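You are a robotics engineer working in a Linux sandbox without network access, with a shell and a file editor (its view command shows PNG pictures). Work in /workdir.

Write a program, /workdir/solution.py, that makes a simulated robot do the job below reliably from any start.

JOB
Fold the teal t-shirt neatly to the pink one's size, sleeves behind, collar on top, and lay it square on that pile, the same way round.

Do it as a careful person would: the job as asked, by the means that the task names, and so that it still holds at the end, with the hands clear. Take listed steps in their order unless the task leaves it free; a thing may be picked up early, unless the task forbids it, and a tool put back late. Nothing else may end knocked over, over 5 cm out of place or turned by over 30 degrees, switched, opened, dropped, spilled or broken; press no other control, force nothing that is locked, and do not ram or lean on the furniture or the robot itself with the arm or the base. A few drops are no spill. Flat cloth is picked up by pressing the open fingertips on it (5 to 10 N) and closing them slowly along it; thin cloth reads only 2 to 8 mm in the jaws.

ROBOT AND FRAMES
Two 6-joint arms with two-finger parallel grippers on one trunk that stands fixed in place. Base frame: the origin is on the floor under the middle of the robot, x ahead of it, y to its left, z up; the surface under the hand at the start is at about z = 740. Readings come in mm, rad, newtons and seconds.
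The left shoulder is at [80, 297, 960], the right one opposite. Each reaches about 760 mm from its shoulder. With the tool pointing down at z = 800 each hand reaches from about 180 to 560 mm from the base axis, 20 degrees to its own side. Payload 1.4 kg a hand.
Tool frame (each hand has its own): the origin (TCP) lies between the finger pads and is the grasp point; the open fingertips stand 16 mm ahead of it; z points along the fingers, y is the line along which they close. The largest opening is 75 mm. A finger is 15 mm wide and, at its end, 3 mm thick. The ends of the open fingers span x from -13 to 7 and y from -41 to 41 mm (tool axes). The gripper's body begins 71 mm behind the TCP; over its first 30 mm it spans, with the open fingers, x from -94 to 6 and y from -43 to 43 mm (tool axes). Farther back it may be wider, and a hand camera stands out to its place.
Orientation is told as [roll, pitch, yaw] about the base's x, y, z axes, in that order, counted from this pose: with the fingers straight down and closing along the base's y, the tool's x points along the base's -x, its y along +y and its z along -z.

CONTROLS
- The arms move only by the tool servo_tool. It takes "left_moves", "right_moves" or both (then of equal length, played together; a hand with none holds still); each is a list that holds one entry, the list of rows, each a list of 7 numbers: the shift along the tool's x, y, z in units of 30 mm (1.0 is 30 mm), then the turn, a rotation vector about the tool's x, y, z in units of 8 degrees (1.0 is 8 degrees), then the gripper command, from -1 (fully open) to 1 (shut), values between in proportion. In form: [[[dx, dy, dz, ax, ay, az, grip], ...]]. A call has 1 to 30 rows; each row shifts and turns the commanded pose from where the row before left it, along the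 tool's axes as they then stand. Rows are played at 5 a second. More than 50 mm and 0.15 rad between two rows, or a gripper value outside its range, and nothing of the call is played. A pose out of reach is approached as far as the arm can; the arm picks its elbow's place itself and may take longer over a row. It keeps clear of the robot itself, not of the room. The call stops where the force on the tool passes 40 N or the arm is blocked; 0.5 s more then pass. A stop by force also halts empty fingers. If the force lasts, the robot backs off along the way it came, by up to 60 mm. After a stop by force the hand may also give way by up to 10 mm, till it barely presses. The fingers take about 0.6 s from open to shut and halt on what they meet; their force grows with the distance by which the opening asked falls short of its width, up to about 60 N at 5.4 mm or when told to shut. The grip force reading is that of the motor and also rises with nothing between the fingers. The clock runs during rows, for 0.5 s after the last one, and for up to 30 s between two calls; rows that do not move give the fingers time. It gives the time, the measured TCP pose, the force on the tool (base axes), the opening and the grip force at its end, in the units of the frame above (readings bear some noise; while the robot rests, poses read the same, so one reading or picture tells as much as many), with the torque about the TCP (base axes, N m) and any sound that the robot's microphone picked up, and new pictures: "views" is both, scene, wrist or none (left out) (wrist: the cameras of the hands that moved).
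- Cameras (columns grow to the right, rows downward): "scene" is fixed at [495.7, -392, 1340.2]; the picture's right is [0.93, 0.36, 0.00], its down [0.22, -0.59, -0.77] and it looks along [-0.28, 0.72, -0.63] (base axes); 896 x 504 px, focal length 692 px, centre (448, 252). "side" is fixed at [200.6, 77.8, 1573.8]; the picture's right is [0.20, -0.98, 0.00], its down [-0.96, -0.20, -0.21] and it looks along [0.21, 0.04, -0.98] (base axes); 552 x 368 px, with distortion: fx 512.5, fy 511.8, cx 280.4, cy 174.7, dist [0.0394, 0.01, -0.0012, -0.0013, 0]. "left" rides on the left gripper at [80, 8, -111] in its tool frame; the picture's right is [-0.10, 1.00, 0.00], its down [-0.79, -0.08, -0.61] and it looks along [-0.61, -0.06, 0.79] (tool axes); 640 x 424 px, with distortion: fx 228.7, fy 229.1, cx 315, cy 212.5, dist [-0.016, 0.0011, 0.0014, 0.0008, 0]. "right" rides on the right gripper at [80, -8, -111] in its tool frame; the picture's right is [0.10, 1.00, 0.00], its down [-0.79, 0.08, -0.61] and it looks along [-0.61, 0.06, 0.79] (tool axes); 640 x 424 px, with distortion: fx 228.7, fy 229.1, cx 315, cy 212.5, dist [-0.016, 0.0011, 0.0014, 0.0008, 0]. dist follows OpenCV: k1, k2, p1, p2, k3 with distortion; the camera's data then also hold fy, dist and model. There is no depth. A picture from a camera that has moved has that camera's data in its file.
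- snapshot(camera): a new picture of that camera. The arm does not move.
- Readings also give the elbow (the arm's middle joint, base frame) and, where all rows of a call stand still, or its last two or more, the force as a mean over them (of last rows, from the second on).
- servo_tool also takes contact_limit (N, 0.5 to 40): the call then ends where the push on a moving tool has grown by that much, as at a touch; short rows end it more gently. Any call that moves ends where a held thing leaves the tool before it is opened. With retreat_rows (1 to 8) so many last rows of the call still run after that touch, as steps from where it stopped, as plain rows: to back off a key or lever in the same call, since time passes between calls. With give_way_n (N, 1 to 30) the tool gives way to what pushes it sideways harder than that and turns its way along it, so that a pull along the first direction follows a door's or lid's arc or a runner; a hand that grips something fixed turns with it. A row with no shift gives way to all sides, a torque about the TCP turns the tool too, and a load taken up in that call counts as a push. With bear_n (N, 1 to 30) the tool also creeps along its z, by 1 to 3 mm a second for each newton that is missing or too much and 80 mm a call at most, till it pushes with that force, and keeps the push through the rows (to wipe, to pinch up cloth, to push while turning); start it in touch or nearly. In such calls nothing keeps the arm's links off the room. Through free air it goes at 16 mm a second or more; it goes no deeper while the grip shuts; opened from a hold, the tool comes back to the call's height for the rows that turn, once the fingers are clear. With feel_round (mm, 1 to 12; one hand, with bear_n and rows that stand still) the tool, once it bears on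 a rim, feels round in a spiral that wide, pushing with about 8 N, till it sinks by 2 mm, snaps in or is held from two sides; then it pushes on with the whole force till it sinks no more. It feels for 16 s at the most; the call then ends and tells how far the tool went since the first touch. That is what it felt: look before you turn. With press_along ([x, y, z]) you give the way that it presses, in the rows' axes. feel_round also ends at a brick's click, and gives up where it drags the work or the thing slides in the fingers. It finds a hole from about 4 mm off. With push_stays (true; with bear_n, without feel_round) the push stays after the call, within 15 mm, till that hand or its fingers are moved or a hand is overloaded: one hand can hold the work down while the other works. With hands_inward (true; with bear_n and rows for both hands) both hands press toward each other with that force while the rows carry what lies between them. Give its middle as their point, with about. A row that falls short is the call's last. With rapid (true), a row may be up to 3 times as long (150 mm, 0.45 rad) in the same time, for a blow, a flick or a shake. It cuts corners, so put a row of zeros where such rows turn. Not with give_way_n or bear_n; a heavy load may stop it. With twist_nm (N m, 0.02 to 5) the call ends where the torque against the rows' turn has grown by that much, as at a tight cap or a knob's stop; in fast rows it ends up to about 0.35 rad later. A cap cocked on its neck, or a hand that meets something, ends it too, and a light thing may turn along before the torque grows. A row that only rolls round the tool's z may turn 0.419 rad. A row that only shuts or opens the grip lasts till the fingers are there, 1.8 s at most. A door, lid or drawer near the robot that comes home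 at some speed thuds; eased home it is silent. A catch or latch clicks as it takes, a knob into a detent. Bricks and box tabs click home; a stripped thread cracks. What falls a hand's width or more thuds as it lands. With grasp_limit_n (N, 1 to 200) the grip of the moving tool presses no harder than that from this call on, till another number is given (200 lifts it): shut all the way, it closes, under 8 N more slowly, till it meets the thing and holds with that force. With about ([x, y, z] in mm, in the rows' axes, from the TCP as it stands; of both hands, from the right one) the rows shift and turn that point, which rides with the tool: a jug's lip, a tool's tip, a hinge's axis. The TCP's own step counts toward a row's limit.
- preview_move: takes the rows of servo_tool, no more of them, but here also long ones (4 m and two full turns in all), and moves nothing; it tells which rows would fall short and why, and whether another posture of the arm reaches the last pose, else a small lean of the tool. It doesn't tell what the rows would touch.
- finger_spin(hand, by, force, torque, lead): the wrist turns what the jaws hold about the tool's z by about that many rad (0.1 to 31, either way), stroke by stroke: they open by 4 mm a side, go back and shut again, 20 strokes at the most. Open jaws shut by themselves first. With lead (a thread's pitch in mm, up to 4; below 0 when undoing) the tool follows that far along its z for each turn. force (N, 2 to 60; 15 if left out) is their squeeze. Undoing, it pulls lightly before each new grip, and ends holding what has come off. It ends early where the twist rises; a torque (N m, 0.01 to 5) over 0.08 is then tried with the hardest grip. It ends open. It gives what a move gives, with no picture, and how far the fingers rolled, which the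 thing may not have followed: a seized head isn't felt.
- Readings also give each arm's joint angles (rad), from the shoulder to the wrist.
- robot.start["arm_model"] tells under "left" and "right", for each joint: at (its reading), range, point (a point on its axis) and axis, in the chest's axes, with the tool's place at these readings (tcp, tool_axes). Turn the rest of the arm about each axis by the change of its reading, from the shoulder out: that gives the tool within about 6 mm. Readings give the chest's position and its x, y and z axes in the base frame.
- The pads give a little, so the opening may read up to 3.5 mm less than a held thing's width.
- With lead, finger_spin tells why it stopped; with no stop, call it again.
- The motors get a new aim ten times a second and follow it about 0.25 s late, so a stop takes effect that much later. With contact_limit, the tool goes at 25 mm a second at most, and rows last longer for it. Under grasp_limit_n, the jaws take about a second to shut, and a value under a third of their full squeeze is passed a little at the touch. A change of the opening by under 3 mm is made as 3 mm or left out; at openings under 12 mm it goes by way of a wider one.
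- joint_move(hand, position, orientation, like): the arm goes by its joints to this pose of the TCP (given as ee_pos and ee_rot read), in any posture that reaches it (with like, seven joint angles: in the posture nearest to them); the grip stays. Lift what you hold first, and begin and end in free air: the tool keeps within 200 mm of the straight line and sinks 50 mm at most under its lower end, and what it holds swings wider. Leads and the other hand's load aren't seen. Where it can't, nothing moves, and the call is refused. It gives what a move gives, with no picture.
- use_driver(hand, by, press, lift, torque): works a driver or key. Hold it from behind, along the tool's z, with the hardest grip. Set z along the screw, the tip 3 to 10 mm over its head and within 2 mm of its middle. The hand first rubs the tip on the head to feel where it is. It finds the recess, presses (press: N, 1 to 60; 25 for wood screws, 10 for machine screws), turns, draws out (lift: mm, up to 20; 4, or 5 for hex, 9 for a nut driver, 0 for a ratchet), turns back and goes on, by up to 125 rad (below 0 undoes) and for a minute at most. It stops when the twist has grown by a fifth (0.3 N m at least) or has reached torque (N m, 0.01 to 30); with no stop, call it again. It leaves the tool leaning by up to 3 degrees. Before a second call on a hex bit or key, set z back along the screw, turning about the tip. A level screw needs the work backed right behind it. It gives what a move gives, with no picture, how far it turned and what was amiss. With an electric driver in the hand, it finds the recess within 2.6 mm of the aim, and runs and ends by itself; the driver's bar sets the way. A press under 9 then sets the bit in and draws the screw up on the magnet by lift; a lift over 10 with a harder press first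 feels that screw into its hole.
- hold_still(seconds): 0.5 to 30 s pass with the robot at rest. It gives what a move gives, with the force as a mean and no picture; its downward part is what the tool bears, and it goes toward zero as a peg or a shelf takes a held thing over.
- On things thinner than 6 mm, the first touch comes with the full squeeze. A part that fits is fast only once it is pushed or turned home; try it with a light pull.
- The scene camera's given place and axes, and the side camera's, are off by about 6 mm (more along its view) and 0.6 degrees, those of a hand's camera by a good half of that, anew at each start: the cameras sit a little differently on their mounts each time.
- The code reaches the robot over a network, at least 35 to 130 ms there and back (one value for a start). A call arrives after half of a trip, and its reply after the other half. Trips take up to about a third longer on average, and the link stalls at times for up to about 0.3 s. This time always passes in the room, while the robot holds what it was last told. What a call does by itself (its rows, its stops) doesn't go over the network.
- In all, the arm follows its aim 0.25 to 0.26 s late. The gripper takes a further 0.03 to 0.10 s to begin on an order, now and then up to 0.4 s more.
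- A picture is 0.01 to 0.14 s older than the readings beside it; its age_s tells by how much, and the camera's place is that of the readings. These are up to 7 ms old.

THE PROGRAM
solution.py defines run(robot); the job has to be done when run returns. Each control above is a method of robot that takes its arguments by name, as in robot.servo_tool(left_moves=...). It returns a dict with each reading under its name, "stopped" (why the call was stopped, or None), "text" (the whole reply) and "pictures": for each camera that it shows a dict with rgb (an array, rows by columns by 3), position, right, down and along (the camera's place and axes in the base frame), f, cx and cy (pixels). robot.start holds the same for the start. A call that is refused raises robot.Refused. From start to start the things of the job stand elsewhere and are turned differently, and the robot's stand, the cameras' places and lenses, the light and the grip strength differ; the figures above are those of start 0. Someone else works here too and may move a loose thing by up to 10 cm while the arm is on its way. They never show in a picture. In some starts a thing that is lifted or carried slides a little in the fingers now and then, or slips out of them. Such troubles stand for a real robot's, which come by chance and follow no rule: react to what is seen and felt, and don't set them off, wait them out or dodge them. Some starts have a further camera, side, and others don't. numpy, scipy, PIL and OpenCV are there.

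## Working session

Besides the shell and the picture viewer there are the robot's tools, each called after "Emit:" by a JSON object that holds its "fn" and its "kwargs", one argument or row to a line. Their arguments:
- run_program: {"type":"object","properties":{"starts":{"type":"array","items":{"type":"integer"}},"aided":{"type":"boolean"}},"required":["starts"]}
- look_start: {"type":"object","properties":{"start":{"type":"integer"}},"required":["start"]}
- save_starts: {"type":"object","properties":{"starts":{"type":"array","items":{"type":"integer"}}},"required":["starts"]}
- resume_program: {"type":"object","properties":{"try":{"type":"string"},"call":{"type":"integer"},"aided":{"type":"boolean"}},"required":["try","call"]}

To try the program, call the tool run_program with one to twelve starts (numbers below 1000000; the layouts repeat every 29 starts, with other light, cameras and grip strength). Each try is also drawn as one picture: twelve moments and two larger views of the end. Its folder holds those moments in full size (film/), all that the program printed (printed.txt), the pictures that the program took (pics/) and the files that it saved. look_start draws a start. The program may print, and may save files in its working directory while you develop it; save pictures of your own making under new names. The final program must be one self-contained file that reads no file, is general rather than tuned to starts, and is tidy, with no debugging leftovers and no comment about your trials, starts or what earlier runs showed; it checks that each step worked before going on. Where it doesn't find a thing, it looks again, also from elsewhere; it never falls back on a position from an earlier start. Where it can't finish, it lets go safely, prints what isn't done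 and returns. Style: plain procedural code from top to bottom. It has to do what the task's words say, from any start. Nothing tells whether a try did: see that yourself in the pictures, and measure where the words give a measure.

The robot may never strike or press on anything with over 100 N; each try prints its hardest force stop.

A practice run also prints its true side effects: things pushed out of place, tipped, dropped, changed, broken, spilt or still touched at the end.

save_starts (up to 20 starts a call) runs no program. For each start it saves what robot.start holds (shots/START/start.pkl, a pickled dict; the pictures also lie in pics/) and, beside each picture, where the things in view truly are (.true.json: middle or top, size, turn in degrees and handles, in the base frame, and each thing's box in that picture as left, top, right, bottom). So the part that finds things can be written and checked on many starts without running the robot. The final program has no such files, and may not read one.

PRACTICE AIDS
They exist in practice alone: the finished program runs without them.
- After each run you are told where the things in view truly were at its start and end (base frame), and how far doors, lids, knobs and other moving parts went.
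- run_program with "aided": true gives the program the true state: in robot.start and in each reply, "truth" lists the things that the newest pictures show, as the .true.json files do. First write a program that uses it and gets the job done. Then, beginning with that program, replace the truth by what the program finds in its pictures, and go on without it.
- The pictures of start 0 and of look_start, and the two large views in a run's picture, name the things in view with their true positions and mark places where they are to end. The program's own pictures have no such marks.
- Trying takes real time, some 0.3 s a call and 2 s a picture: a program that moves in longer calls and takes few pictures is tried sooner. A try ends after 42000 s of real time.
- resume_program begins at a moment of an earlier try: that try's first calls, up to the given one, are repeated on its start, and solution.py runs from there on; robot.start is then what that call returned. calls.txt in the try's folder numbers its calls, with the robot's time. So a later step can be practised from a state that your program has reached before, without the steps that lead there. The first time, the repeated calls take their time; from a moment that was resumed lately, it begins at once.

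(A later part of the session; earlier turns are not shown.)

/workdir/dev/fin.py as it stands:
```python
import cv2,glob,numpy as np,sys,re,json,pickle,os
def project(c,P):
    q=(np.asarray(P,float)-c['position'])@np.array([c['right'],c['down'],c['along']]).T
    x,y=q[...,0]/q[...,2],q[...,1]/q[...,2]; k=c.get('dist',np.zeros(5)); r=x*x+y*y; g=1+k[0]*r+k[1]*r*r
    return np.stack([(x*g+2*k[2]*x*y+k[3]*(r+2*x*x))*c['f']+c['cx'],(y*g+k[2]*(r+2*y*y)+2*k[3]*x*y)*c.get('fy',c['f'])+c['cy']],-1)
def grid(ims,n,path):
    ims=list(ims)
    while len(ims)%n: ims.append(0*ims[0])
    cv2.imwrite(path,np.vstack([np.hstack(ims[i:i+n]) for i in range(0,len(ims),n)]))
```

Emit:
{"fn": "run_program", "kwargs": {
  "starts": [339,340,341,342,343,344,345,346,347,348,349,350]
}}

```text
start 339: the program ran to its end; ended at 199 s after 102 calls; force stops 0; side effects: none; picture: runs/051_start339/film.png
truly, at the start (base frame, mm): teal t-shirt middle [487.0, 140.0, 742.0], its own corners (two of the hem, then the upper outer ends) [[233.0, 330.0, 742.0], [222.0, -35.0, 743.0], [606.0, -139.0, 743.0], [622.0, 410.0, 743.0]], the middle of its top edge [711.0, 133.0, 742.0], 100% lying open; folded pink t-shirt middle [441.0, -340.0, 771.0], turned -86.0 degrees; folded grey t-shirt middle [440.0, -334.0, 750.0], turned -89.0 degrees
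truly, at the end (base frame, mm): teal t-shirt middle [437.0, -339.0, 794.0], its own corners (two of the hem, then the upper outer ends) [[540.0, -291.0, 784.0], [554.0, -367.0, 783.0], [455.0, -293.0, 782.0], [473.0, -332.0, 788.0]], the middle of its top edge [547.0, -328.0, 789.0], 28% lying open; folded pink t-shirt middle [441.0, -340.0, 771.0], turned -86.0 degrees; folded grey t-shirt middle [440.0, -334.0, 750.0], turned -89.0 degrees
truly, parts that move: white card box inner wall turns from 90 (shut) to 0 (open) degrees: 0 at the start, 0 to 0 on the way, 0 at the end; white card box wall top turns from 90 (shut) to 0 (open) degrees: 0 at the start, 0 to 0 on the way, 0 at the end; white card box front wall turns from 90 (shut) to 0 (open) degrees: -0 at the start, -0 to -0 on the way, -0 at the end; white card box left front ear turns from 90 (shut) to 0 (open) degrees: 0 at the start, 0 to 0 on the way, 0 at the end; white card box left side turns from 90 (shut) to 0 (open) degrees: 0 at the start, 0 to 0 on the way, 0 at the end; white card box back wall turns from 90 (shut) to 0 (open) degrees: -0 at the start, -0 to -0 on the way, -0 at the end; white card box left back ear turns from 90 (shut) to 0 (open) degrees: 0 at the start, 0 to 0 on the way, 0 at the end; white card box right front ear turns from 90 (shut) to 0 (open) degrees: 0 at the start, 0 to 0 on the way, 0 at the end
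Its far, left, near and right edges lie 14, 2, -1 and -1 mm beyond those of the pink shirt.
Its far, left, near and right edges lie 12, 5, -3 and 0 mm beyond those of the pink shirt.
Done: the teal t-shirt lies folded on the pile.

start 340: the program ran to its end; ended at 198 s after 102 calls; force stops 0; side effects: none; picture: runs/051_start340/film.png
truly, at the start (base frame, mm): teal t-shirt middle [447.0, 95.0, 742.0], its own corners (two of the hem, then the upper outer ends) [[187.0, 277.0, 742.0], [187.0, -87.0, 743.0], [574.0, -180.0, 743.0], [574.0, 369.0, 743.0]], the middle of its top edge [671.0, 95.0, 742.0], 100% lying open; folded pink t-shirt middle [396.0, -340.0, 771.0], turned -78.0 degrees; folded grey t-shirt middle [396.0, -330.0, 750.0], turned -80.0 degrees
truly, at the end (base frame, mm): teal t-shirt middle [393.0, -340.0, 793.0], its own corners (two of the hem, then the upper outer ends) [[488.0, -261.0, 783.0], [517.0, -342.0, 782.0], [401.0, -289.0, 782.0], [430.0, -345.0, 787.0]], the middle of its top edge [503.0, -319.0, 789.0], 28% lying open; folded pink t-shirt middle [396.0, -340.0, 771.0], turned -78.0 degrees; folded grey t-shirt middle [396.0, -330.0, 750.0], turned -80.0 degrees
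truly, parts that move: white card box inner wall turns from 90 (shut) to 0 (open) degrees: 0 at the start, 0 to 0 on the way, 0 at the end; white card box wall top turns from 90 (shut) to 0 (open) degrees: 0 at the start, 0 to 0 on the way, 0 at the end; white card box front wall turns from 90 (shut) to 0 (open) degrees: -0 at the start, -0 to -0 on the way, -0 at the end; white card box left front ear turns from 90 (shut) to 0 (open) degrees: 0 at the start, 0 to 0 on the way, 0 at the end; white card box left side turns from 90 (shut) to 0 (open) degrees: 0 at the start, 0 to 0 on the way, 0 at the end; white card box left back ear turns from 90 (shut) to 0 (open) degrees: 0 at the start, 0 to 0 on the way, 0 at the end; white card box back wall turns from 90 (shut) to 0 (open) degrees: -0 at the start, -0 to -0 on the way, -0 at the end; white card box right front ear turns from 90 (shut) to 0 (open) degrees: 0 at the start, 0 to 0 on the way, 0 at the end
Its far, left, near and right edges lie 11, 1, -8 and -3 mm beyond those of the pink shirt.
Its far, left, near and right edges lie 11, 2, -7 and -2 mm beyond those of the pink shirt.
Done: the teal t-shirt lies folded on the pile.

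start 341: the program ran to its end; ended at 193 s after 102 calls; force stops 0; side effects: none; picture: runs/051_start341/film.png
truly, at the start (base frame, mm): teal t-shirt middle [483.0, 137.0, 742.0], its own corners (two of the hem, then the upper outer ends) [[241.0, 342.0, 742.0], [208.0, -21.0, 743.0], [585.0, -148.0, 742.0], [634.0, 399.0, 742.0]], the middle of its top edge [706.0, 117.0, 742.0], 100% lying open; folded pink t-shirt middle [335.0, -330.0, 771.0], turned -81.0 degrees; folded grey t-shirt middle [335.0, -321.0, 750.0], turned -84.0 degrees
truly, at the end (base frame, mm): teal t-shirt middle [331.0, -329.0, 796.0], its own corners (two of the hem, then the upper outer ends) [[428.0, -255.0, 783.0], [444.0, -352.0, 783.0], [342.0, -296.0, 782.0], [361.0, -329.0, 787.0]], the middle of its top edge [443.0, -305.0, 792.0], 28% lying open; folded pink t-shirt middle [335.0, -330.0, 771.0], turned -81.0 degrees; folded grey t-shirt middle [335.0, -321.0, 750.0], turned -84.0 degrees
truly, parts that move: white card box inner wall turns from 90 (shut) to 0 (open) degrees: 0 at the start, 0 to 0 on the way, 0 at the end; white card box wall top turns from 90 (shut) to 0 (open) degrees: 0 at the start, 0 to 0 on the way, 0 at the end; white card box front wall turns from 90 (shut) to 0 (open) degrees: -0 at the start, -0 to -0 on the way, -0 at the end; white card box left front ear turns from 90 (shut) to 0 (open) degrees: 0 at the start, 0 to 0 on the way, 0 at the end; white card box left side turns from 90 (shut) to 0 (open) degrees: 0 at the start, 0 to 0 on the way, 0 at the end; white card box left back ear turns from 90 (shut) to 0 (open) degrees: 0 at the start, 0 to 0 on the way, 0 at the end; white card box back wall turns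 from 90 (shut) to 0 (open) degrees: -0 at the start, -0 to -0 on the way, -0 at the end; white card box right front ear turns from 90 (shut) to 0 (open) degrees: 0 at the start, 0 to 0 on the way, 0 at the end
Its far, left, near and right edges lie 19, -4, 1 and 0 mm beyond those of the pink shirt.
Its far, left, near and right edges lie 19, 4, 0 and 3 mm beyond those of the pink shirt.
Done: the teal t-shirt lies folded on the pile.

start 342: the program ran to its end; ended at 183 s after 102 calls; force stops 0; side effects: none; picture: runs/051_start342/film.png
truly, at the start (base frame, mm): teal t-shirt middle [473.0, 119.0, 742.0], its own corners (two of the hem, then the upper outer ends) [[213.0, 301.0, 742.0], [214.0, -64.0, 743.0], [600.0, -155.0, 743.0], [599.0, 393.0, 743.0]], the middle of its top edge [697.0, 119.0, 742.0], 100% lying open; folded pink t-shirt middle [420.0, -300.0, 771.0], turned -87.0 degrees; folded grey t-shirt middle [418.0, -294.0, 750.0], turned -89.0 degrees
truly, at the end (base frame, mm): teal t-shirt middle [409.0, -298.0, 793.0], its own corners (two of the hem, then the upper outer ends) [[523.0, -239.0, 783.0], [535.0, -325.0, 787.0], [422.0, -251.0, 782.0], [441.0, -317.0, 787.0]], the middle of its top edge [520.0, -292.0, 791.0], 28% lying open; folded pink t-shirt middle [420.0, -300.0, 771.0], turned -87.0 degrees; folded grey t-shirt middle [418.0, -294.0, 750.0], turned -89.0 degrees
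truly, parts that move: white card box inner wall turns from 90 (shut) to 0 (open) degrees: 0 at the start, 0 to 0 on the way, 0 at the end; white card box wall top turns from 90 (shut) to 0 (open) degrees: 0 at the start, 0 to 0 on the way, 0 at the end; white card box front wall turns from 90 (shut) to 0 (open) degrees: -0 at the start, -0 to -0 on the way, -0 at the end; white card box left front ear turns from 90 (shut) to 0 (open) degrees: 0 at the start, 0 to 0 on the way, 0 at the end; white card box left side turns from 90 (shut) to 0 (open) degrees: 0 at the start, 0 to 0 on the way, 0 at the end; white card box right front ear turns from 90 (shut) to 0 (open) degrees: 0 at the start, 0 to 0 on the way, 0 at the end; white card box right side turns from 90 (shut) to 0 (open) degrees: 0 at the start, 0 to 0 on the way, 0 at the end; white card box back wall turns from 90 (shut) to 0 (open) degrees: -0 at the start, -0 to -0 on the way, -0 at the end
Its far, left, near and right edges lie 7, 0, -2 and -2 mm beyond those of the pink shirt.
Its far, left, near and right edges lie 7, 6, 0 and -2 mm beyond those of the pink shirt.
Done: the teal t-shirt lies folded on the pile.

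start 343: the program ran to its end; ended at 197 s after 104 calls; force stops 0; side effects: none; picture: runs/051_start343/film.png
truly, at the start (base frame, mm): teal t-shirt middle [435.0, 121.0, 742.0], its own corners (two of the hem, then the upper outer ends) [[174.0, 302.0, 742.0], [177.0, -63.0, 743.0], [564.0, -152.0, 743.0], [560.0, 396.0, 743.0]], the middle of its top edge [659.0, 123.0, 742.0], 100% lying open; folded pink t-shirt middle [334.0, -294.0, 771.0], turned -95.0 degrees; folded grey t-shirt middle [332.0, -295.0, 750.0], turned -97.0 degrees
truly, at the end (base frame, mm): teal t-shirt middle [333.0, -287.0, 793.0], its own corners (two of the hem, then the upper outer ends) [[423.0, -260.0, 785.0], [459.0, -326.0, 778.0], [383.0, -226.0, 782.0], [354.0, -304.0, 790.0]], the middle of its top edge [448.0, -302.0, 789.0], 28% lying open; folded pink t-shirt middle [334.0, -294.0, 771.0], turned -95.0 degrees; folded grey t-shirt middle [332.0, -295.0, 750.0], turned -97.0 degrees
truly, parts that move: white card box inner wall turns from 90 (shut) to 0 (open) degrees: 0 at the start, 0 to 0 on the way, 0 at the end; white card box wall top turns from 90 (shut) to 0 (open) degrees: 0 at the start, 0 to 0 on the way, 0 at the end; white card box right front ear turns from 90 (shut) to 0 (open) degrees: 0 at the start, 0 to 0 on the way, 0 at the end; white card box front wall turns from 90 (shut) to 0 (open) degrees: -0 at the start, -0 to -0 on the way, -0 at the end; white card box left front ear turns from 90 (shut) to 0 (open) degrees: 0 at the start, 0 to 0 on the way, 0 at the end; white card box left side turns from 90 (shut) to 0 (open) degrees: 0 at the start, 0 to 0 on the way, 0 at the end; white card box back wall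 turns from 90 (shut) to 0 (open) degrees: -0 at the start, -0 to -0 on the way, -0 at the end; white card box left back ear turns from 90 (shut) to 0 (open) degrees: 0 at the start, 0 to 0 on the way, 0 at the end
Its far, left, near and right edges lie 18, 8, 6 and -17 mm beyond those of the pink shirt.
Its far, left, near and right edges lie 20, 9, 4 and -13 mm beyond those of the pink shirt.
Done: the teal t-shirt lies folded on the pile.

start 344: the program ran to its end; ended at 188 s after 102 calls; force stops 0; side effects: none; picture: runs/051_start344/film.png
truly, at the start (base frame, mm): teal t-shirt middle [524.0, 132.0, 742.0], its own corners (two of the hem, then the upper outer ends) [[276.0, 331.0, 742.0], [253.0, -33.0, 743.0], [633.0, -150.0, 743.0], [668.0, 398.0, 743.0]], the middle of its top edge [748.0, 118.0, 742.0], 100% lying open; folded pink t-shirt middle [442.0, -330.0, 771.0], turned -97.0 degrees; folded grey t-shirt middle [440.0, -333.0, 750.0], turned -100.0 degrees
truly, at the end (base frame, mm): teal t-shirt middle [431.0, -329.0, 793.0], its own corners (two of the hem, then the upper outer ends) [[556.0, -280.0, 783.0], [521.0, -353.0, 783.0], [448.0, -274.0, 782.0], [465.0, -353.0, 794.0]], the middle of its top edge [547.0, -347.0, 786.0], 28% lying open; folded pink t-shirt middle [442.0, -330.0, 771.0], turned -97.0 degrees; folded grey t-shirt middle [440.0, -333.0, 750.0], turned -100.0 degrees
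truly, parts that move: white card box right front ear turns from 90 (shut) to 0 (open) degrees: 0 at the start, 0 to 0 on the way, 0 at the end; white card box inner wall turns from 90 (shut) to 0 (open) degrees: 0 at the start, 0 to 0 on the way, 0 at the end; white card box wall top turns from 90 (shut) to 0 (open) degrees: 0 at the start, 0 to 0 on the way, 0 at the end; white card box front wall turns from 90 (shut) to 0 (open) degrees: -0 at the start, -0 to -0 on the way, -0 at the end; white card box left front ear turns from 90 (shut) to 0 (open) degrees: 0 at the start, 0 to 0 on the way, 0 at the end; white card box left side turns from 90 (shut) to 0 (open) degrees: 0 at the start, 0 to 0 on the way, 0 at the end; white card box back wall turns from 90 (shut) to 0 (open) degrees: -0 at the start, -0 to -0 on the way, -0 at the end; white card box left back ear turns from 90 (shut) to 0 (open) degrees: 0 at the start, 0 to 0 on the way, 0 at the end
Its far, left, near and right edges lie 2, 2, 6 and -2 mm beyond those of the pink shirt.
Its far, left, near and right edges lie 0, 2, 5 and 0 mm beyond those of the pink shirt.
Done: the teal t-shirt lies folded on the pile.

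start 345: the program ran to its end; ended at 184 s after 104 calls; force stops 0; side effects: none; picture: runs/051_start345/film.png
truly, at the start (base frame, mm): teal t-shirt middle [447.0, 95.0, 742.0], its own corners (two of the hem, then the upper outer ends) [[187.0, 277.0, 742.0], [187.0, -87.0, 743.0], [574.0, -180.0, 743.0], [574.0, 369.0, 743.0]], the middle of its top edge [671.0, 95.0, 742.0], 100% lying open; folded pink t-shirt middle [360.0, -336.0, 771.0], turned -76.0 degrees; folded grey t-shirt middle [359.0, -327.0, 750.0], turned -79.0 degrees
truly, at the end (base frame, mm): teal t-shirt middle [358.0, -332.0, 794.0], its own corners (two of the hem, then the upper outer ends) [[445.0, -253.0, 783.0], [499.0, -342.0, 780.0], [365.0, -284.0, 782.0], [397.0, -306.0, 784.0]], the middle of its top edge [466.0, -300.0, 788.0], 28% lying open; folded pink t-shirt middle [360.0, -336.0, 771.0], turned -76.0 degrees; folded grey t-shirt middle [359.0, -326.0, 750.0], turned -79.0 degrees
truly, parts that move: white card box inner wall turns from 90 (shut) to 0 (open) degrees: 0 at the start, 0 to 0 on the way, 0 at the end; white card box wall top turns from 90 (shut) to 0 (open) degrees: 0 at the start, 0 to 0 on the way, 0 at the end; white card box front wall turns from 90 (shut) to 0 (open) degrees: -0 at the start, -0 to -0 on the way, -0 at the end; white card box left front ear turns from 90 (shut) to 0 (open) degrees: 0 at the start, 0 to 0 on the way, 0 at the end; white card box left side turns from 90 (shut) to 0 (open) degrees: 0 at the start, 0 to 0 on the way, 0 at the end; white card box back wall turns from 90 (shut) to 0 (open) degrees: -0 at the start, -0 to -0 on the way, -0 at the end; white card box left back ear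 turns from 90 (shut) to 0 (open) degrees: 0 at the start, 0 to 0 on the way, 0 at the end; white card box right front ear turns from 90 (shut) to 0 (open) degrees: 0 at the start, 0 to 0 on the way, 0 at the end
Its far, left, near and right edges lie 16, -2, -5 and 1 mm beyond those of the pink shirt.
Its far, left, near and right edges lie 15, -2, 5 and 3 mm beyond those of the pink shirt.
Done: the teal t-shirt lies folded on the pile.

start 346: the program ran to its end; ended at 184 s after 102 calls; force stops 0; side effects: none; picture: runs/051_start346/film.png
truly, at the start (base frame, mm): teal t-shirt middle [545.0, 167.0, 742.0], its own corners (two of the hem, then the upper outer ends) [[285.0, 349.0, 742.0], [285.0, -15.0, 743.0], [672.0, -108.0, 742.0], [672.0, 441.0, 743.0]], the middle of its top edge [769.0, 167.0, 742.0], 100% lying open; folded pink t-shirt middle [463.0, -305.0, 771.0], turned -89.0 degrees; folded grey t-shirt middle [460.0, -301.0, 750.0], turned -92.0 degrees
truly, at the end (base frame, mm): teal t-shirt middle [446.0, -301.0, 793.0], its own corners (two of the hem, then the upper outer ends) [[570.0, -220.0, 783.0], [539.0, -300.0, 783.0], [455.0, -253.0, 782.0], [487.0, -315.0, 787.0]], the middle of its top edge [566.0, -300.0, 790.0], 29% lying open; folded pink t-shirt middle [463.0, -305.0, 771.0], turned -89.0 degrees; folded grey t-shirt middle [460.0, -301.0, 750.0], turned -92.0 degrees
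truly, parts that move: white card box inner wall turns from 90 (shut) to 0 (open) degrees: 0 at the start, 0 to 0 on the way, 0 at the end; white card box right front ear turns from 90 (shut) to 0 (open) degrees: 0 at the start, 0 to 0 on the way, 0 at the end; white card box wall top turns from 90 (shut) to 0 (open) degrees: 0 at the start, 0 to 0 on the way, 0 at the end; white card box right side turns from 90 (shut) to 0 (open) degrees: 0 at the start, 0 to 0 on the way, 0 at the end; white card box front wall turns from 90 (shut) to 0 (open) degrees: -0 at the start, -0 to -0 on the way, -0 at the end; white card box right back ear turns from 90 (shut) to 0 (open) degrees: 0 at the start, 0 to 0 on the way, 0 at the end; white card box left front ear turns from 90 (shut) to 0 (open) degrees: 0 at the start, 0 to 0 on the way, 0 at the end; white card box back wall turns from 90 (shut) to 0 (open) degrees: -0 at the start, -0 to -0 on the way, -0 at the end
Its far, left, near and right edges lie 2, 5, 17 and -3 mm beyond those of the pink shirt.
Its far, left, near and right edges lie 0, 3, 16 and 0 mm beyond those of the pink shirt.
Done: the teal t-shirt lies folded on the pile.

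start 347: the program ran to its end; ended at 185 s after 102 calls; force stops 0; side effects: none; picture: runs/051_start347/film.png
truly, at the start (base frame, mm): teal t-shirt middle [492.0, 179.0, 742.0], its own corners (two of the hem, then the upper outer ends) [[234.0, 364.0, 742.0], [231.0, -1.0, 743.0], [616.0, -97.0, 743.0], [621.0, 452.0, 743.0]], the middle of its top edge [716.0, 177.0, 742.0], 100% lying open; folded pink t-shirt middle [460.0, -272.0, 771.0], turned -91.0 degrees; folded grey t-shirt middle [458.0, -270.0, 750.0], turned -93.0 degrees; white card box inner wall middle [363.0, -438.0, 741.0], turned to 0.0 degrees (shut 90.0, open 0.0)
truly, at the end (base frame, mm): teal t-shirt middle [455.0, -266.0, 793.0], its own corners (two of the hem, then the upper outer ends) [[570.0, -192.0, 783.0], [552.0, -287.0, 783.0], [480.0, -222.0, 782.0], [487.0, -260.0, 787.0]], the middle of its top edge [569.0, -259.0, 785.0], 29% lying open; folded pink t-shirt middle [460.0, -272.0, 771.0], turned -91.0 degrees; folded grey t-shirt middle [458.0, -270.0, 750.0], turned -93.0 degrees; white card box inner wall middle [363.0, -438.0, 741.0], turned to 0.0 degrees (shut 90.0, open 0.0)
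truly, parts that move: white card box inner wall turns from 90 (shut) to 0 (open) degrees: 0 at the start, 0 to 0 on the way, 0 at the end; white card box right front ear turns from 90 (shut) to 0 (open) degrees: 0 at the start, 0 to 0 on the way, 0 at the end; white card box wall top turns from 90 (shut) to 0 (open) degrees: 0 at the start, 0 to 0 on the way, 0 at the end; white card box front wall turns from 90 (shut) to 0 (open) degrees: -0 at the start, -0 to -0 on the way, -0 at the end; white card box right side turns from 90 (shut) to 0 (open) degrees: 0 at the start, 0 to 0 on the way, 0 at the end; white card box left front ear turns from 90 (shut) to 0 (open) degrees: 0 at the start, 0 to 0 on the way, 0 at the end; white card box left side turns from 90 (shut) to 0 (open) degrees: 0 at the start, 0 to 0 on the way, 0 at the end; white card box back wall turns from 90 (shut) to 0 (open) degrees: -0 at the start, -0 to -0 on the way, -0 at the end
Its far, left, near and right edges lie 9, 1, -4 and 4 mm beyond those of the pink shirt.
Its far, left, near and right edges lie 11, 3, -2 and 8 mm beyond those of the pink shirt.
Done: the teal t-shirt lies folded on the pile.

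start 348: the program ran to its end; ended at 200 s after 115 calls; force stops 0; side effects: none; picture: runs/051_start348/film.png
truly, at the start (base frame, mm): teal t-shirt middle [489.0, 122.0, 742.0], its own corners (two of the hem, then the upper outer ends) [[226.0, 299.0, 742.0], [233.0, -66.0, 743.0], [622.0, -149.0, 743.0], [610.0, 399.0, 743.0]], the middle of its top edge [713.0, 127.0, 742.0], 100% lying open; folded pink t-shirt middle [334.0, -323.0, 771.0], turned -90.0 degrees; folded grey t-shirt middle [332.0, -320.0, 750.0], turned -93.0 degrees
truly, at the end (base frame, mm): teal t-shirt middle [333.0, -317.0, 794.0], its own corners (two of the hem, then the upper outer ends) [[437.0, -239.0, 783.0], [446.0, -338.0, 783.0], [361.0, -273.0, 782.0], [391.0, -283.0, 783.0]], the middle of its top edge [442.0, -307.0, 787.0], 27% lying open; folded pink t-shirt middle [334.0, -322.0, 771.0], turned -90.0 degrees; folded grey t-shirt middle [332.0, -320.0, 750.0], turned -93.0 degrees
truly, parts that move: white card box inner wall turns from 90 (shut) to 0 (open) degrees: 0 at the start, 0 to 0 on the way, 0 at the end; white card box wall top turns from 90 (shut) to 0 (open) degrees: 0 at the start, 0 to 0 on the way, 0 at the end; white card box front wall turns from 90 (shut) to 0 (open) degrees: -0 at the start, -0 to -0 on the way, -0 at the end; white card box left front ear turns from 90 (shut) to 0 (open) degrees: 0 at the start, 0 to 0 on the way, 0 at the end; white card box left side turns from 90 (shut) to 0 (open) degrees: 0 at the start, 0 to 0 on the way, 0 at the end; white card box back wall turns from 90 (shut) to 0 (open) degrees: -0 at the start, -0 to -0 on the way, -0 at the end; white card box left back ear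 turns from 90 (shut) to 0 (open) degrees: 0 at the start, 0 to 0 on the way, 0 at the end; white card box right front ear turns from 90 (shut) to 0 (open) degrees: 0 at the start, 0 to 0 on the way, 0 at the end
Its far, left, near and right edges lie 9, 12, 0 and -3 mm beyond those of the pink shirt.
Its far, left, near and right edges lie 9, 10, 0 and -1 mm beyond those of the pink shirt.
Done: the teal t-shirt lies folded on the pile.

start 349: the program ran to its end; ended at 185 s after 102 calls; force stops 0; side effects: none; picture: runs/051_start349/film.png
truly, at the start (base frame, mm): teal t-shirt middle [432.0, 127.0, 742.0], its own corners (two of the hem, then the upper outer ends) [[169.0, 304.0, 742.0], [176.0, -61.0, 743.0], [565.0, -145.0, 743.0], [553.0, 404.0, 743.0]], the middle of its top edge [656.0, 132.0, 742.0], 100% lying open; folded pink t-shirt middle [324.0, -346.0, 771.0], turned -90.0 degrees; folded grey t-shirt middle [321.0, -343.0, 750.0], turned -92.0 degrees
truly, at the end (base frame, mm): teal t-shirt middle [316.0, -341.0, 793.0], its own corners (two of the hem, then the upper outer ends) [[431.0, -277.0, 783.0], [436.0, -373.0, 783.0], [318.0, -311.0, 782.0], [348.0, -332.0, 782.0]], the middle of its top edge [429.0, -333.0, 793.0], 30% lying open; folded pink t-shirt middle [324.0, -346.0, 771.0], turned -90.0 degrees; folded grey t-shirt middle [321.0, -343.0, 750.0], turned -92.0 degrees
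truly, parts that move: white card box inner wall turns from 90 (shut) to 0 (open) degrees: 0 at the start, 0 to 0 on the way, 0 at the end; white card box wall top turns from 90 (shut) to 0 (open) degrees: 0 at the start, 0 to 0 on the way, 0 at the end; white card box front wall turns from 90 (shut) to 0 (open) degrees: -0 at the start, -0 to -0 on the way, -0 at the end; white card box left front ear turns from 90 (shut) to 0 (open) degrees: 0 at the start, 0 to 0 on the way, 0 at the end; white card box left side turns from 90 (shut) to 0 (open) degrees: 0 at the start, 0 to 0 on the way, 0 at the end; white card box back wall turns from 90 (shut) to 0 (open) degrees: -0 at the start, -0 to -0 on the way, -0 at the end; white card box left back ear turns from 90 (shut) to 0 (open) degrees: 0 at the start, 0 to 0 on the way, 0 at the end; white card box right front ear turns from 90 (shut) to 0 (open) degrees: 0 at the start, 0 to 0 on the way, 0 at the end
Its far, left, near and right edges lie 6, 2, 0 and 3 mm beyond those of the pink shirt.
Its far, left, near and right edges lie 5, 6, 4 and 9 mm beyond those of the pink shirt.
Done: the teal t-shirt lies folded on the pile.

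start 350: the program ran to its end; ended at 187 s after 102 calls; force stops 0; side effects: none; picture: runs/051_start350/film.png
truly, at the start (base frame, mm): teal t-shirt middle [475.0, 139.0, 742.0], its own corners (two of the hem, then the upper outer ends) [[227.0, 337.0, 742.0], [205.0, -27.0, 743.0], [585.0, -142.0, 743.0], [618.0, 406.0, 743.0]], the middle of its top edge [699.0, 126.0, 742.0], 100% lying open; folded pink t-shirt middle [348.0, -340.0, 771.0], turned -86.0 degrees; folded grey t-shirt middle [348.0, -334.0, 750.0], turned -88.0 degrees
truly, at the end (base frame, mm): teal t-shirt middle [342.0, -336.0, 794.0], its own corners (two of the hem, then the upper outer ends) [[446.0, -267.0, 783.0], [454.0, -369.0, 783.0], [349.0, -301.0, 782.0], [382.0, -339.0, 788.0]], the middle of its top edge [454.0, -325.0, 791.0], 28% lying open; folded pink t-shirt middle [348.0, -340.0, 771.0], turned -86.0 degrees; folded grey t-shirt middle [348.0, -334.0, 750.0], turned -88.0 degrees
truly, parts that move: white card box inner wall turns from 90 (shut) to 0 (open) degrees: 0 at the start, 0 to 0 on the way, 0 at the end; white card box wall top turns from 90 (shut) to 0 (open) degrees: 0 at the start, 0 to 0 on the way, 0 at the end; white card box front wall turns from 90 (shut) to 0 (open) degrees: -0 at the start, -0 to -0 on the way, -0 at the end; white card box left front ear turns from 90 (shut) to 0 (open) degrees: 0 at the start, 0 to 0 on the way, 0 at the end; white card box left side turns from 90 (shut) to 0 (open) degrees: 0 at the start, 0 to 0 on the way, 0 at the end; white card box back wall turns from 90 (shut) to 0 (open) degrees: -0 at the start, -0 to -0 on the way, -0 at the end; white card box left back ear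 turns from 90 (shut) to 0 (open) degrees: 0 at the start, 0 to 0 on the way, 0 at the end; white card box right front ear turns from 90 (shut) to 0 (open) degrees: 0 at the start, 0 to 0 on the way, 0 at the end
Its far, left, near and right edges lie 17, 4, 0 and -2 mm beyond those of the pink shirt.
Its far, left, near and right edges lie 17, 11, 1 and 0 mm beyond those of the pink shirt.
Done: the teal t-shirt lies folded on the pile.
```

```bash
cd /workdir && python3 dev/tops.py 051; cut -c1-110 runs/051_start348/calls.txt | sed -n 50,125p
```

```text
50 86.6 s servo_tool
51 87.8 s servo_tool
52 89.4 s servo_tool
53 92.3 s servo_tool
54 92.3 s snapshot
55 95.8 s servo_tool
56 95.9 s snapshot
57 96.4 s snapshot
58 98.5 s servo_tool
59 98.6 s snapshot
60 99.9 s servo_tool
61 102.1 s servo_tool
62 106.3 s servo_tool
63 107.3 s servo_tool
64 108.7 s servo_tool
65 111.1 s servo_tool
66 113.4 s servo_tool
67 114.8 s servo_tool
68 114.9 s snapshot
69 115.1 s snapshot
70 116.9 s servo_tool
71 117.0 s snapshot
72 118.3 s servo_tool
73 120.5 s servo_tool
74 123.3 s servo_tool
75 124.4 s servo_tool
76 125.6 s servo_tool
77 127.0 s servo_tool
78 128.2 s servo_tool
79 129.8 s servo_tool
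80 130.8 s servo_tool
81 130.9 s snapshot
82 131.2 s snapshot
83 132.7 s servo_tool
84 132.8 s snapshot
85 134.1 s servo_tool
86 136.3 s servo_tool
87 139.1 s servo_tool
88 140.1 s servo_tool
89 141.3 s servo_tool
90 146.1 s servo_tool
91 146.2 s snapshot
92 149.0 s servo_tool
93 153.3 s servo_tool
94 157.2 s servo_tool
95 158.6 s servo_tool
96 164.4 s servo_tool
97 166.0 s servo_tool
98 168.9 s servo_tool
99 169.0 s snapshot
100 170.3 s servo_tool
101 170.4 s snapshot
102 172.3 s servo_tool
103 173.5 s servo_tool
104 175.1 s servo_tool
105 177.7 s servo_tool
106 180.8 s servo_tool
107 183.7 s servo_tool
108 190.3 s servo_tool
109 192.1 s servo_tool
110 193.9 s servo_tool
111 194.0 s snapshot
112 195.4 s servo_tool
113 195.5 s snapshot
114 196.9 s servo_tool
115 200.2 s servo_tool
```

View /tmp/a.png

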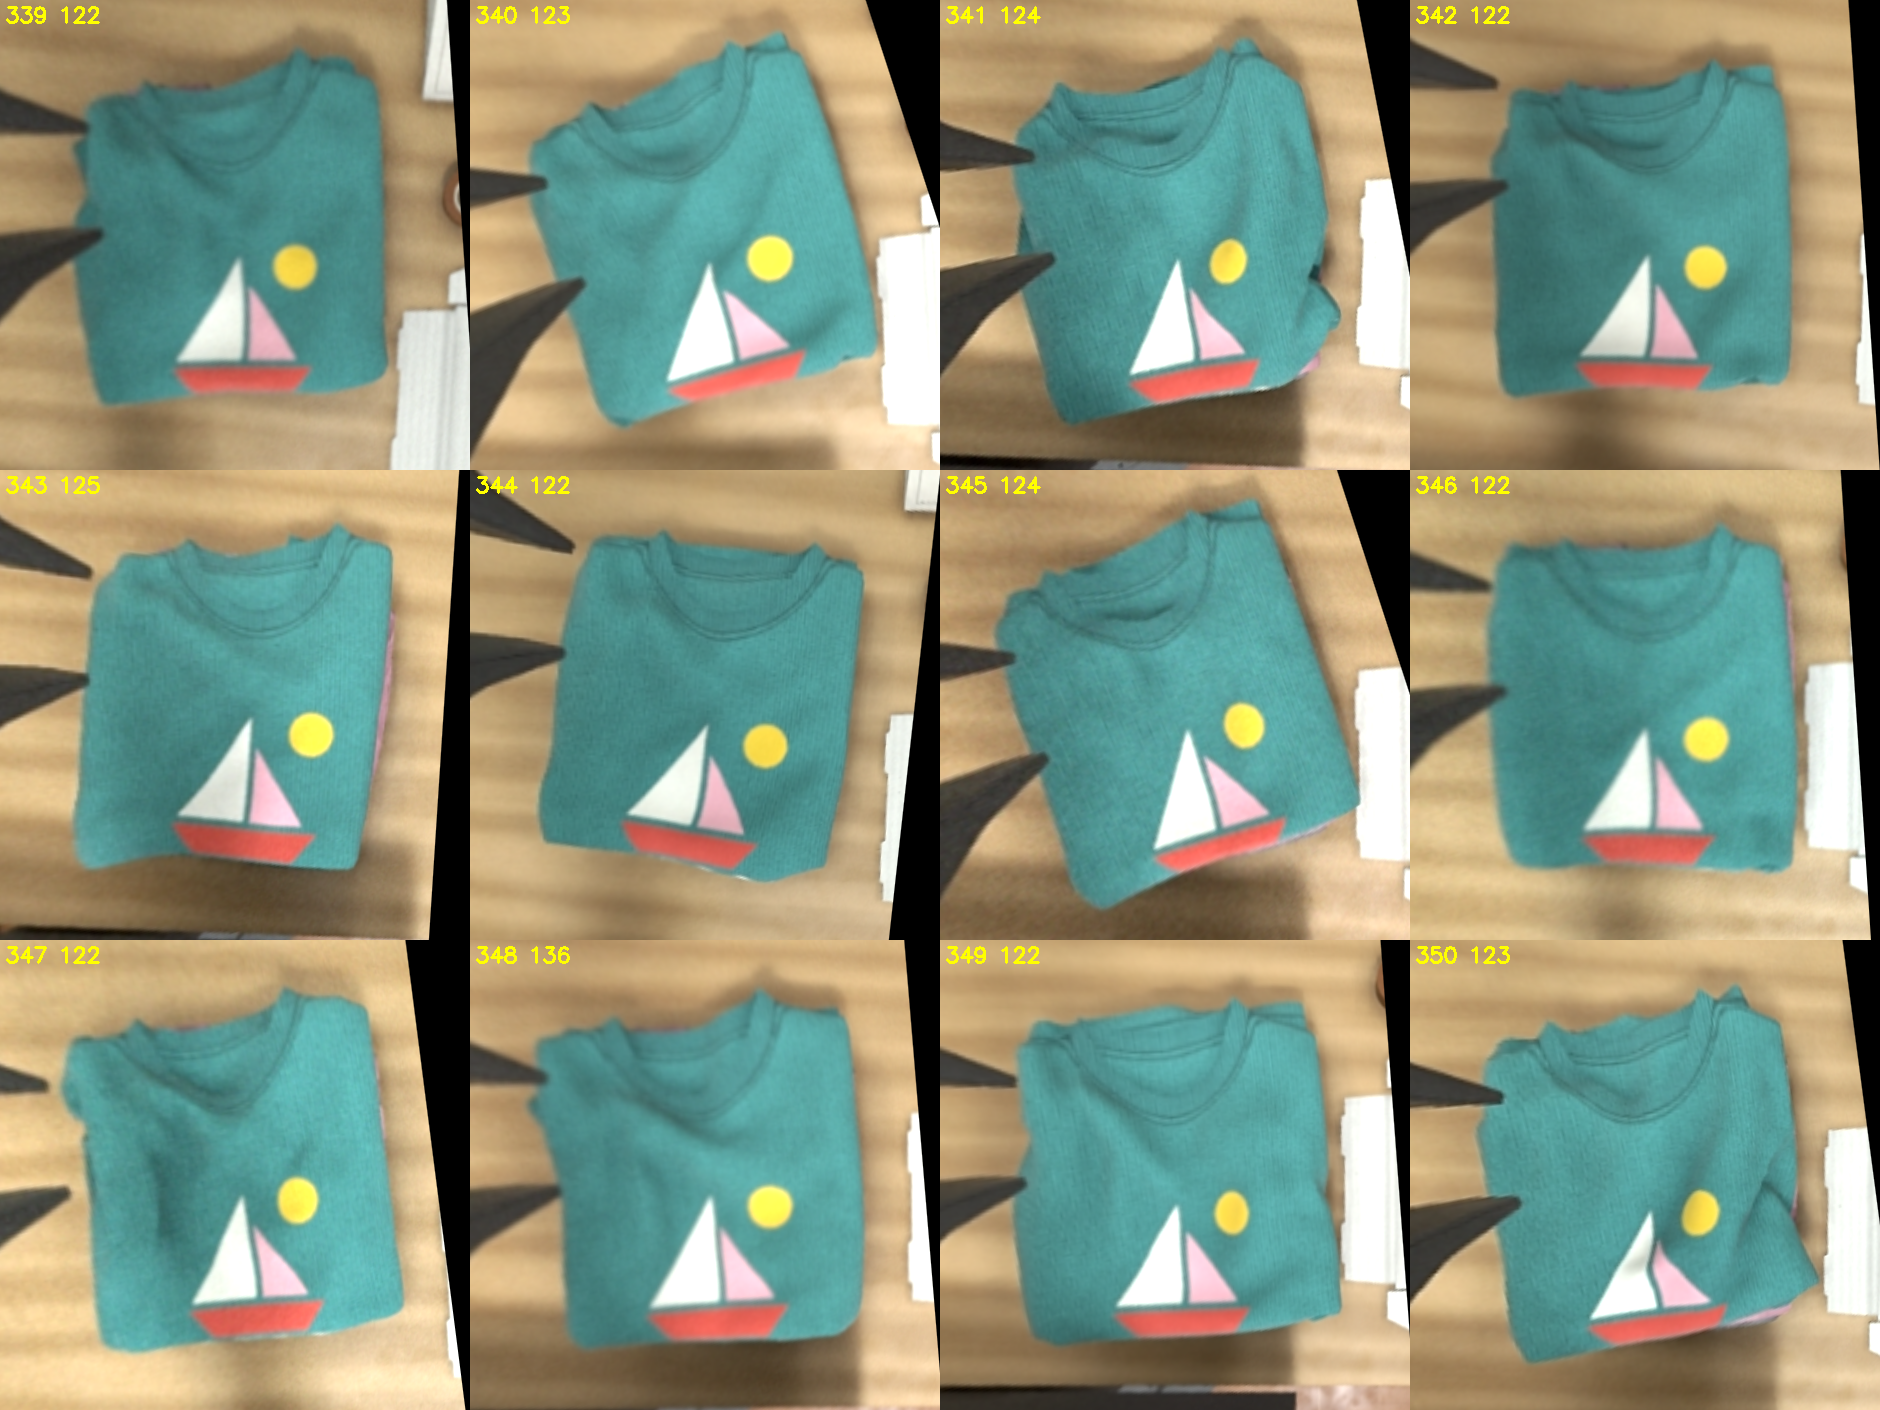

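```bash
cd /workdir && for d in runs/0[34]*_start*; do s=${d##*start}; l=$((s%29)); if [ -f $d/log.txt ] && [[ " 0 1 2 22 26 21 20 " == *" $l "* ]]; then echo "== $d L$l $(grep -h VAR $d/log.txt)"; grep -h "= widest\|= inspect\|= take_side" $d/log.txt | cut -c1-150 | uniq; fi; done | tail -120
```

```text
  = widest_swing -53.0 [-30, -30, -30, -30, -30, -18, -20, -6, -4] trim [0. 0. 0.]
  = inspect i1 [1.26, 1.57, 0.81, 0.39, 0.05, 0.07] [-18.9 -20.3  -9.6]
  = widest_swing -48.0 [-30, -30, -30, -30, -30, -20, -22, -10, -6] trim [-11.4  15.3   4.6]
  = inspect i2 [1.16, 1.38, 0.75, 0.38, 0.18, 0.07] [-12.6 -12.4  -8.7]
  = widest_swing -43.0 [-30, -30, -30, -30, -30, -24, -26, -12, -6] trim [-18.9  22.    8.3]
  = inspect end [0.78, 0.93, 0.54, 0.17, 0.01, 0.1] [ -5.2 -18.2 -16.9]
== runs/040_start194 L20 VAR {}
  = take_side ({'left': np.float64(-111.6320749965263), 'right': np.float64(82.87823229560077)}, np.float64(2.846465887806283)) 
  = widest_swing -63.0 [-30, -30, -30, -28, -14, 10, 6, 0, 0] trim [0.7 0.  0. ]
  = inspect i1 [0.49, 0.66, 0.5, 0.34, 0.1, 0.32] [-17.   -1.4   0.8]
  = inspect end [0.58, 0.59, 0.57, 0.48, 0.13, 0.33] [-17.2   2.8   4.2]
== runs/040_start196 L22 VAR {}
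== runs/040_start200 L26 VAR {}
  = take_side ({'left': np.float64(-106.99262622534332), 'right': np.float64(78.53760038986837)}, np.float64(4.334581943338037)) 
  = widest_swing -87.0 [-30, -30, -30, -30, -30, 8, 4, -2, -4] trim [3.7 0.  0. ]
  = inspect i1 [0.46, 0.63, 0.37, 0.28, 0.29, 0.93] [-4.1  9.   4.3]
  = inspect end [0.76, 0.57, 0.49, 0.32, 0.02, 0.4] [-2.6  9.1  1. ]
== runs/040_start204 L1 VAR {}
  = take_side ({'left': np.float64(-107.17756528388466), 'right': np.float64(78.462825446202)}, np.float64(3.1347643686817372)) 
  = widest_swing -59.0 [-30, -30, -30, -30, -30, -14, -16, -2, 0] trim [1.3 0.  0. ]
  = inspect i1 [0.46, 0.51, 0.4, 0.18, 0.1, 2.12] [ -6.7 -10.4 -10.9]
  = widest_swing -58.0 [-30, -30, -30, -30, -30, -16, -18, -2, 0] trim [-2.8  5.4  5.9]
  = inspect i2 [0.84, 0.61, 0.51, 0.45, 0.15, 0.29] [-2.5 15.3  5. ]
  = inspect end [1.16, 0.69, 0.45, 0.33, 0.07, 0.2] [-2.8 17.3  8.9]
== runs/040_start205 L2 VAR {}
== runs/041_start233 L1 VAR {}
  = take_side ({'left': np.float64(-107.26382317439463), 'right': np.float64(79.83795030664156)}, np.float64(7.339878166861293)) 
  = widest_swing -59.0 [-30, -30, -30, -30, -30, -14, -16, -2, 0] draw () trim [7.7 0.  0. ]
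  = widest_swing -59.0 [-30, -30, -30, -30, -30, -14, -16, -2, 0] draw (0,) trim [7.7 0.  0. ]
  = inspect i1 [0.24, 0.53, 0.43, 0.21, 0.04, 1.95] [-4.5  8.7  2.6]
  = widest_swing -63.0 [-30, -30, -30, -30, -30, -14, -14, -2, 0] draw (32,) trim [ 11.  -22.  -10.6]
  = inspect i2 [0.15, 0.37, 0.33, 0.28, 0.04, 1.04] [-4.3  7.8  2.8]
  = widest_swing -65.0 [-30, -30, -30, -30, -30, -12, -14, 0, 0] draw (32,) trim [ 14.4 -22.  -21.4]
  = inspect i3 [0.18, 0.35, 0.41, 0.41, 0.29, 0.88] [ 1.6  4.  -3.4]
  = inspect end [0.35, 0.41, 0.48, 0.42, 0.32, 0.16] [-2.7 10.1  0.8]
== runs/041_start234 L2 VAR {}
  = take_side ({'left': np.float64(-109.35459046661151), 'right': np.float64(80.8088479056583)}, np.float64(3.9099724523181374)) 
  = widest_swing -57.0 [-30, -30, -30, -30, -30, -16, -18, -4, -2] draw () trim [0.8 0.  0. ]
  = widest_swing -57.0 [-30, -30, -30, -30, -30, -16, -18, -4, -2] draw (0,) trim [0.8 0.  0. ]
  = inspect i1 [0.5, 0.7, 0.49, 0.24, 0.09, 0.16] [-7.7 -7.  -9. ]
  = inspect end [0.3, 0.63, 0.43, 0.24, 0.0, 0.12] [-7.9 -6.4 -8.2]
== runs/041_start252 L20 VAR {}
  = take_side ({'left': np.float64(-107.81805330171254), 'right': np.float64(80.26120246868281)}, np.float64(7.009649653649372)) 
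  = widest_swing -61.0 [-26, -30, -28, -26, -12, 10, 8, 2, 0] draw () trim [7. 0. 0.]
  = widest_swing -61.0 [-26, -30, -28, -26, -12, 10, 8, 2, 0] draw (0,) trim [7. 0. 0.]
  = inspect i1 [0.31, 0.33, 0.46, 0.28, 0.1, 0.83] [ 3.6  8.3 -0.6]
  = inspect end [0.28, 0.52, 0.55, 0.41, 0.14, 1.07] [ 3.2 13.   1.4]
== runs/041_start254 L22 VAR {}
  = take_side ({'left': np.float64(-108.8033227511287), 'right': np.float64(80.92194066174123)}, np.float64(6.144343511038511)) 
  = widest_swing -61.0 [-30, -30, -30, -30, -30, -18, -22, -8, -6] draw () trim [5.3 0.  0. ]
  = widest_swing -61.0 [-30, -30, -30, -30, -30, -18, -22, -8, -6] draw (0,) trim [5.3 0.  0. ]
  = inspect i1 [0.21, 0.28, 0.26, 0.15, 0.17, 1.17] [-13.    1.5  11.2]
  = widest_swing -61.0 [-30, -30, -30, -30, -30, -20, -22, -10, -8] draw (32,) trim [  3.5 -19.5 -19.2]
  = inspect i2 [0.06, 0.62, 0.62, 0.53, 0.17, 0.39] [-6.  15.5  1.8]
  = inspect end [0.15, 0.7, 0.62, 0.58, 0.08, 0.36] [-10.3  17.5   3.8]
== runs/041_start258 L26 VAR {}
  = take_side ({'left': np.float64(-107.30066567082089), 'right': np.float64(78.69474939350503)}, np.float64(3.681248286041332)) 
  = widest_swing -71.0 [-30, -30, -30, -30, -30, -6, -10, -4, -6] draw () trim [0.4 0.  0. ]
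  = widest_swing -71.0 [-30, -30, -30, -30, -30, -6, -10, -4, -6] draw (0,) trim [0.4 0.  0. ]
  = inspect i1 [0.09, 0.27, 0.31, 0.22, 0.39, 0.6] [1.7 5.1 7.8]
  = inspect end [0.36, 0.35, 0.3, 0.25, 0.29, 0.27] [1.5 8.1 6.4]
== runs/043_start262 L1 VAR {}
  = take_side ({'left': np.float64(-106.27746076675399), 'right': np.float64(77.80714247459923)}, np.float64(4.289616516904869)) 
  = widest_swing -59.0 [-30, -30, -30, -30, -30, -16, -18, -2, 0] draw () trim [1.6 0.  0. ]
  = widest_swing -59.0 [-30, -30, -30, -30, -30, -16, -18, -2, 0] draw (0,) trim [1.6 0.  0. ]
  = inspect i1 [0.18, 0.67, 0.36, 0.14, 0.19, 0.25] [-10.    0.4   2.8]
  = inspect end [0.22, 0.63, 0.36, 0.19, 0.13, 0.19] [-7.9  2.4  2.9]
== runs/043_start263 L2 VAR {}
  = take_side ({'left': np.float64(-111.76049227851429), 'right': np.float64(82.9259139487233)}, np.float64(2.332327677637233)) 
  = widest_swing -55.0 [-30, -30, -30, -30, -30, -18, -20, -6, -2] draw () trim [-2.3  0.   0. ]
  = widest_swing -55.0 [-30, -30, -30, -30, -30, -18, -20, -6, -2] draw (0,) trim [-2.3  0.   0. ]
  = inspect i1 [0.49, 0.68, 0.42, 0.23, 0.07, 0.12] [ -0.7 -12.1  -9.4]
  = inspect end [0.37, 0.58, 0.4, 0.22, 0.08, 0.12] [ -2.7 -10.7  -8.6]
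== runs/043_start281 L20 VAR {}
  = take_side ({'left': np.float64(-110.72190335003462), 'right': np.float64(82.60514742361094)}, np.float64(5.4093904218895865)) 
  = widest_swing -61.0 [-26, -30, -30, -26, -14, 10, 6, 2, 0] draw () trim [3.8 0.  0. ]
  = widest_swing -61.0 [-26, -30, -30, -26, -14, 10, 6, 2, 0] draw (0,) trim [3.8 0.  0. ]
  = inspect i1 [0.56, 0.31, 0.33, 0.08, 0.03, 0.19] [ 0.4 -8.5  0.1]
  = inspect end [0.28, 0.29, 0.33, 0.18, 0.16, 0.19] [-0.1 -6.5  0.1]
== runs/043_start283 L22 VAR {}
== runs/048_start283 L22 VAR {'LEAST': {'left': 1.2}}
  = take_side ({'left': np.float64(-108.18947636614541), 'right': np.float64(79.59220877013325)}, np.float64(3.704150859540407)) 
  = widest_swing -59.0 [-30, -30, -30, -30, -30, -22, -24, -10, -8] draw () trim [0.4 0.  0. ]
  = widest_swing -59.0 [-30, -30, -30, -30, -30, -22, -24, -10, -8] draw (0,) trim [0.4 0.  0. ]
  = inspect i1 [0.07, 0.65, 0.42, 0.37, 0.09, 1.19] [-19.2   4.2   2.5]
  = widest_swing -55.0 [-30, -30, -30, -30, -30, -24, -26, -12, -8] draw (32,) trim [ -5.1 -22.  -10.5]
  = inspect i2 [0.2, 0.49, 0.46, 0.19, 0.04, 0.15] [-0.7 -3.7  2.1]
  = inspect end [0.23, 0.48, 0.38, 0.22, 0.14, 0.19] [-1.3 -0.6  5.7]
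== runs/048_start291 L1 VAR {'LEAST': {'left': 1.2}}
  = take_side ({'left': np.float64(-109.77988775144614), 'right': np.float64(80.9912614334295)}, np.float64(2.6627342514151287)) 
  = widest_swing -55.0 [-30, -30, -30, -30, -30, -18, -20, -6, 0] draw () trim [-1.7  0.   0. ]
  = widest_swing -55.0 [-30, -30, -30, -30, -30, -18, -20, -6, 0] draw (0,) trim [-1.7  0.   0. ]
  = inspect i1 [0.2, 0.46, 0.47, 0.47, 0.04, 1.06] [-1.7 11.5  2.4]
  = widest_swing -59.0 [-30, -30, -30, -30, -30, -16, -18, -4, 0] draw (32,) trim [  3.3 -22.  -10.4]
  = inspect i2 [0.55, 0.58, 0.53, 0.22, 0.08, 0.1] [ 4.2 -7.8 -9.5]
  = inspect end [0.47, 0.9, 0.66, 0.31, 0.13, 0.13] [ 2.2 -3.3 -7.3]
== runs/048_start292 L2 VAR {'LEAST': {'left': 1.2, 'right': 1.2}}
  = take_side ({'left': np.float64(-108.92733203396483), 'right': np.float64(80.55738458028998)}, np.float64(4.613182026361393)) 
  = widest_swing -59.0 [-30, -30, -30, -30, -30, -14, -18, -4, 0] draw () trim [2.2 0.  0. ]
  = widest_swing -59.0 [-30, -30, -30, -30, -30, -14, -18, -4, 0] draw (0,) trim [2.2 0.  0. ]
  = inspect i1 [0.48, 0.65, 0.5, 0.26, 0.3, 0.11] [-12.7  -7.8  -7.2]
  = inspect end [0.18, 0.65, 0.38, 0.21, 0.1, 0.11] [-11.1  -3.9  -2. ]
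== runs/049_start310 L20 VAR {}
  = take_side ({'left': np.float64(-110.83075057360139), 'right': np.float64(82.15732532622476)}, np.float64(3.291312583770603)) 
  = widest_swing -61.0 [-26, -30, -30, -26, -14, 10, 6, 0, 0] draw () trim [-0.4  0.   0. ]
  = widest_swing -61.0 [-26, -30, -30, -26, -14, 10, 6, 0, 0] draw (0,) trim [-0.4  0.   0. ]
  = inspect i1 [0.2, 0.51, 0.3, 0.16, 0.3, 0.36] [-7.2 -5.9 -2.8]
  = inspect end [0.25, 0.51, 0.25, 0.13, 0.27, 0.19] [-5.6  0.8  2.1]
== runs/049_start311 L21 VAR {}
  = take_side ({'left': np.float64(-108.87573448748556), 'right': np.float64(80.14962200593381)}, np.float64(3.044707708409015)) 
  = widest_swing -75.0 [-30, -30, -30, -30, -28, 10, 4, 0, 0] draw () trim [-0.9  0.   0. ]
  = widest_swing -75.0 [-30, -30, -30, -30, -28, 10, 4, 0, 0] draw (0,) trim [-0.9  0.   0. ]
  = inspect i1 [0.2, 0.81, 0.58, 0.37, 0.0, 0.11] [-8.9 -5.8  1.7]
  = inspect end [0.23, 0.77, 0.48, 0.33, 0.12, 0.09] [-10.9  -1.    4.6]
== runs/049_start312 L22 VAR {}
  = take_side ({'left': np.float64(-111.95938796935523), 'right': np.float64(83.12957311070734)}, np.float64(2.363293565960391)) 
  = widest_swing -53.0 [-30, -30, -30, -30, -30, -24, -26, -14, -10] draw () trim [-2.3  0.   0. ]
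  = widest_swing -53.0 [-30, -30, -30, -30, -30, -24, -26, -14, -10] draw (0,) trim [-2.3  0.   0. ]
  = inspect i1 [0.32, 0.36, 0.46, 0.24, 0.03, 0.1] [ 1.7 -8.9 -7.3]
  = inspect end [0.16, 0.3, 0.43, 0.3, 0.09, 0.12] [-0.3 -6.  -3. ]
```

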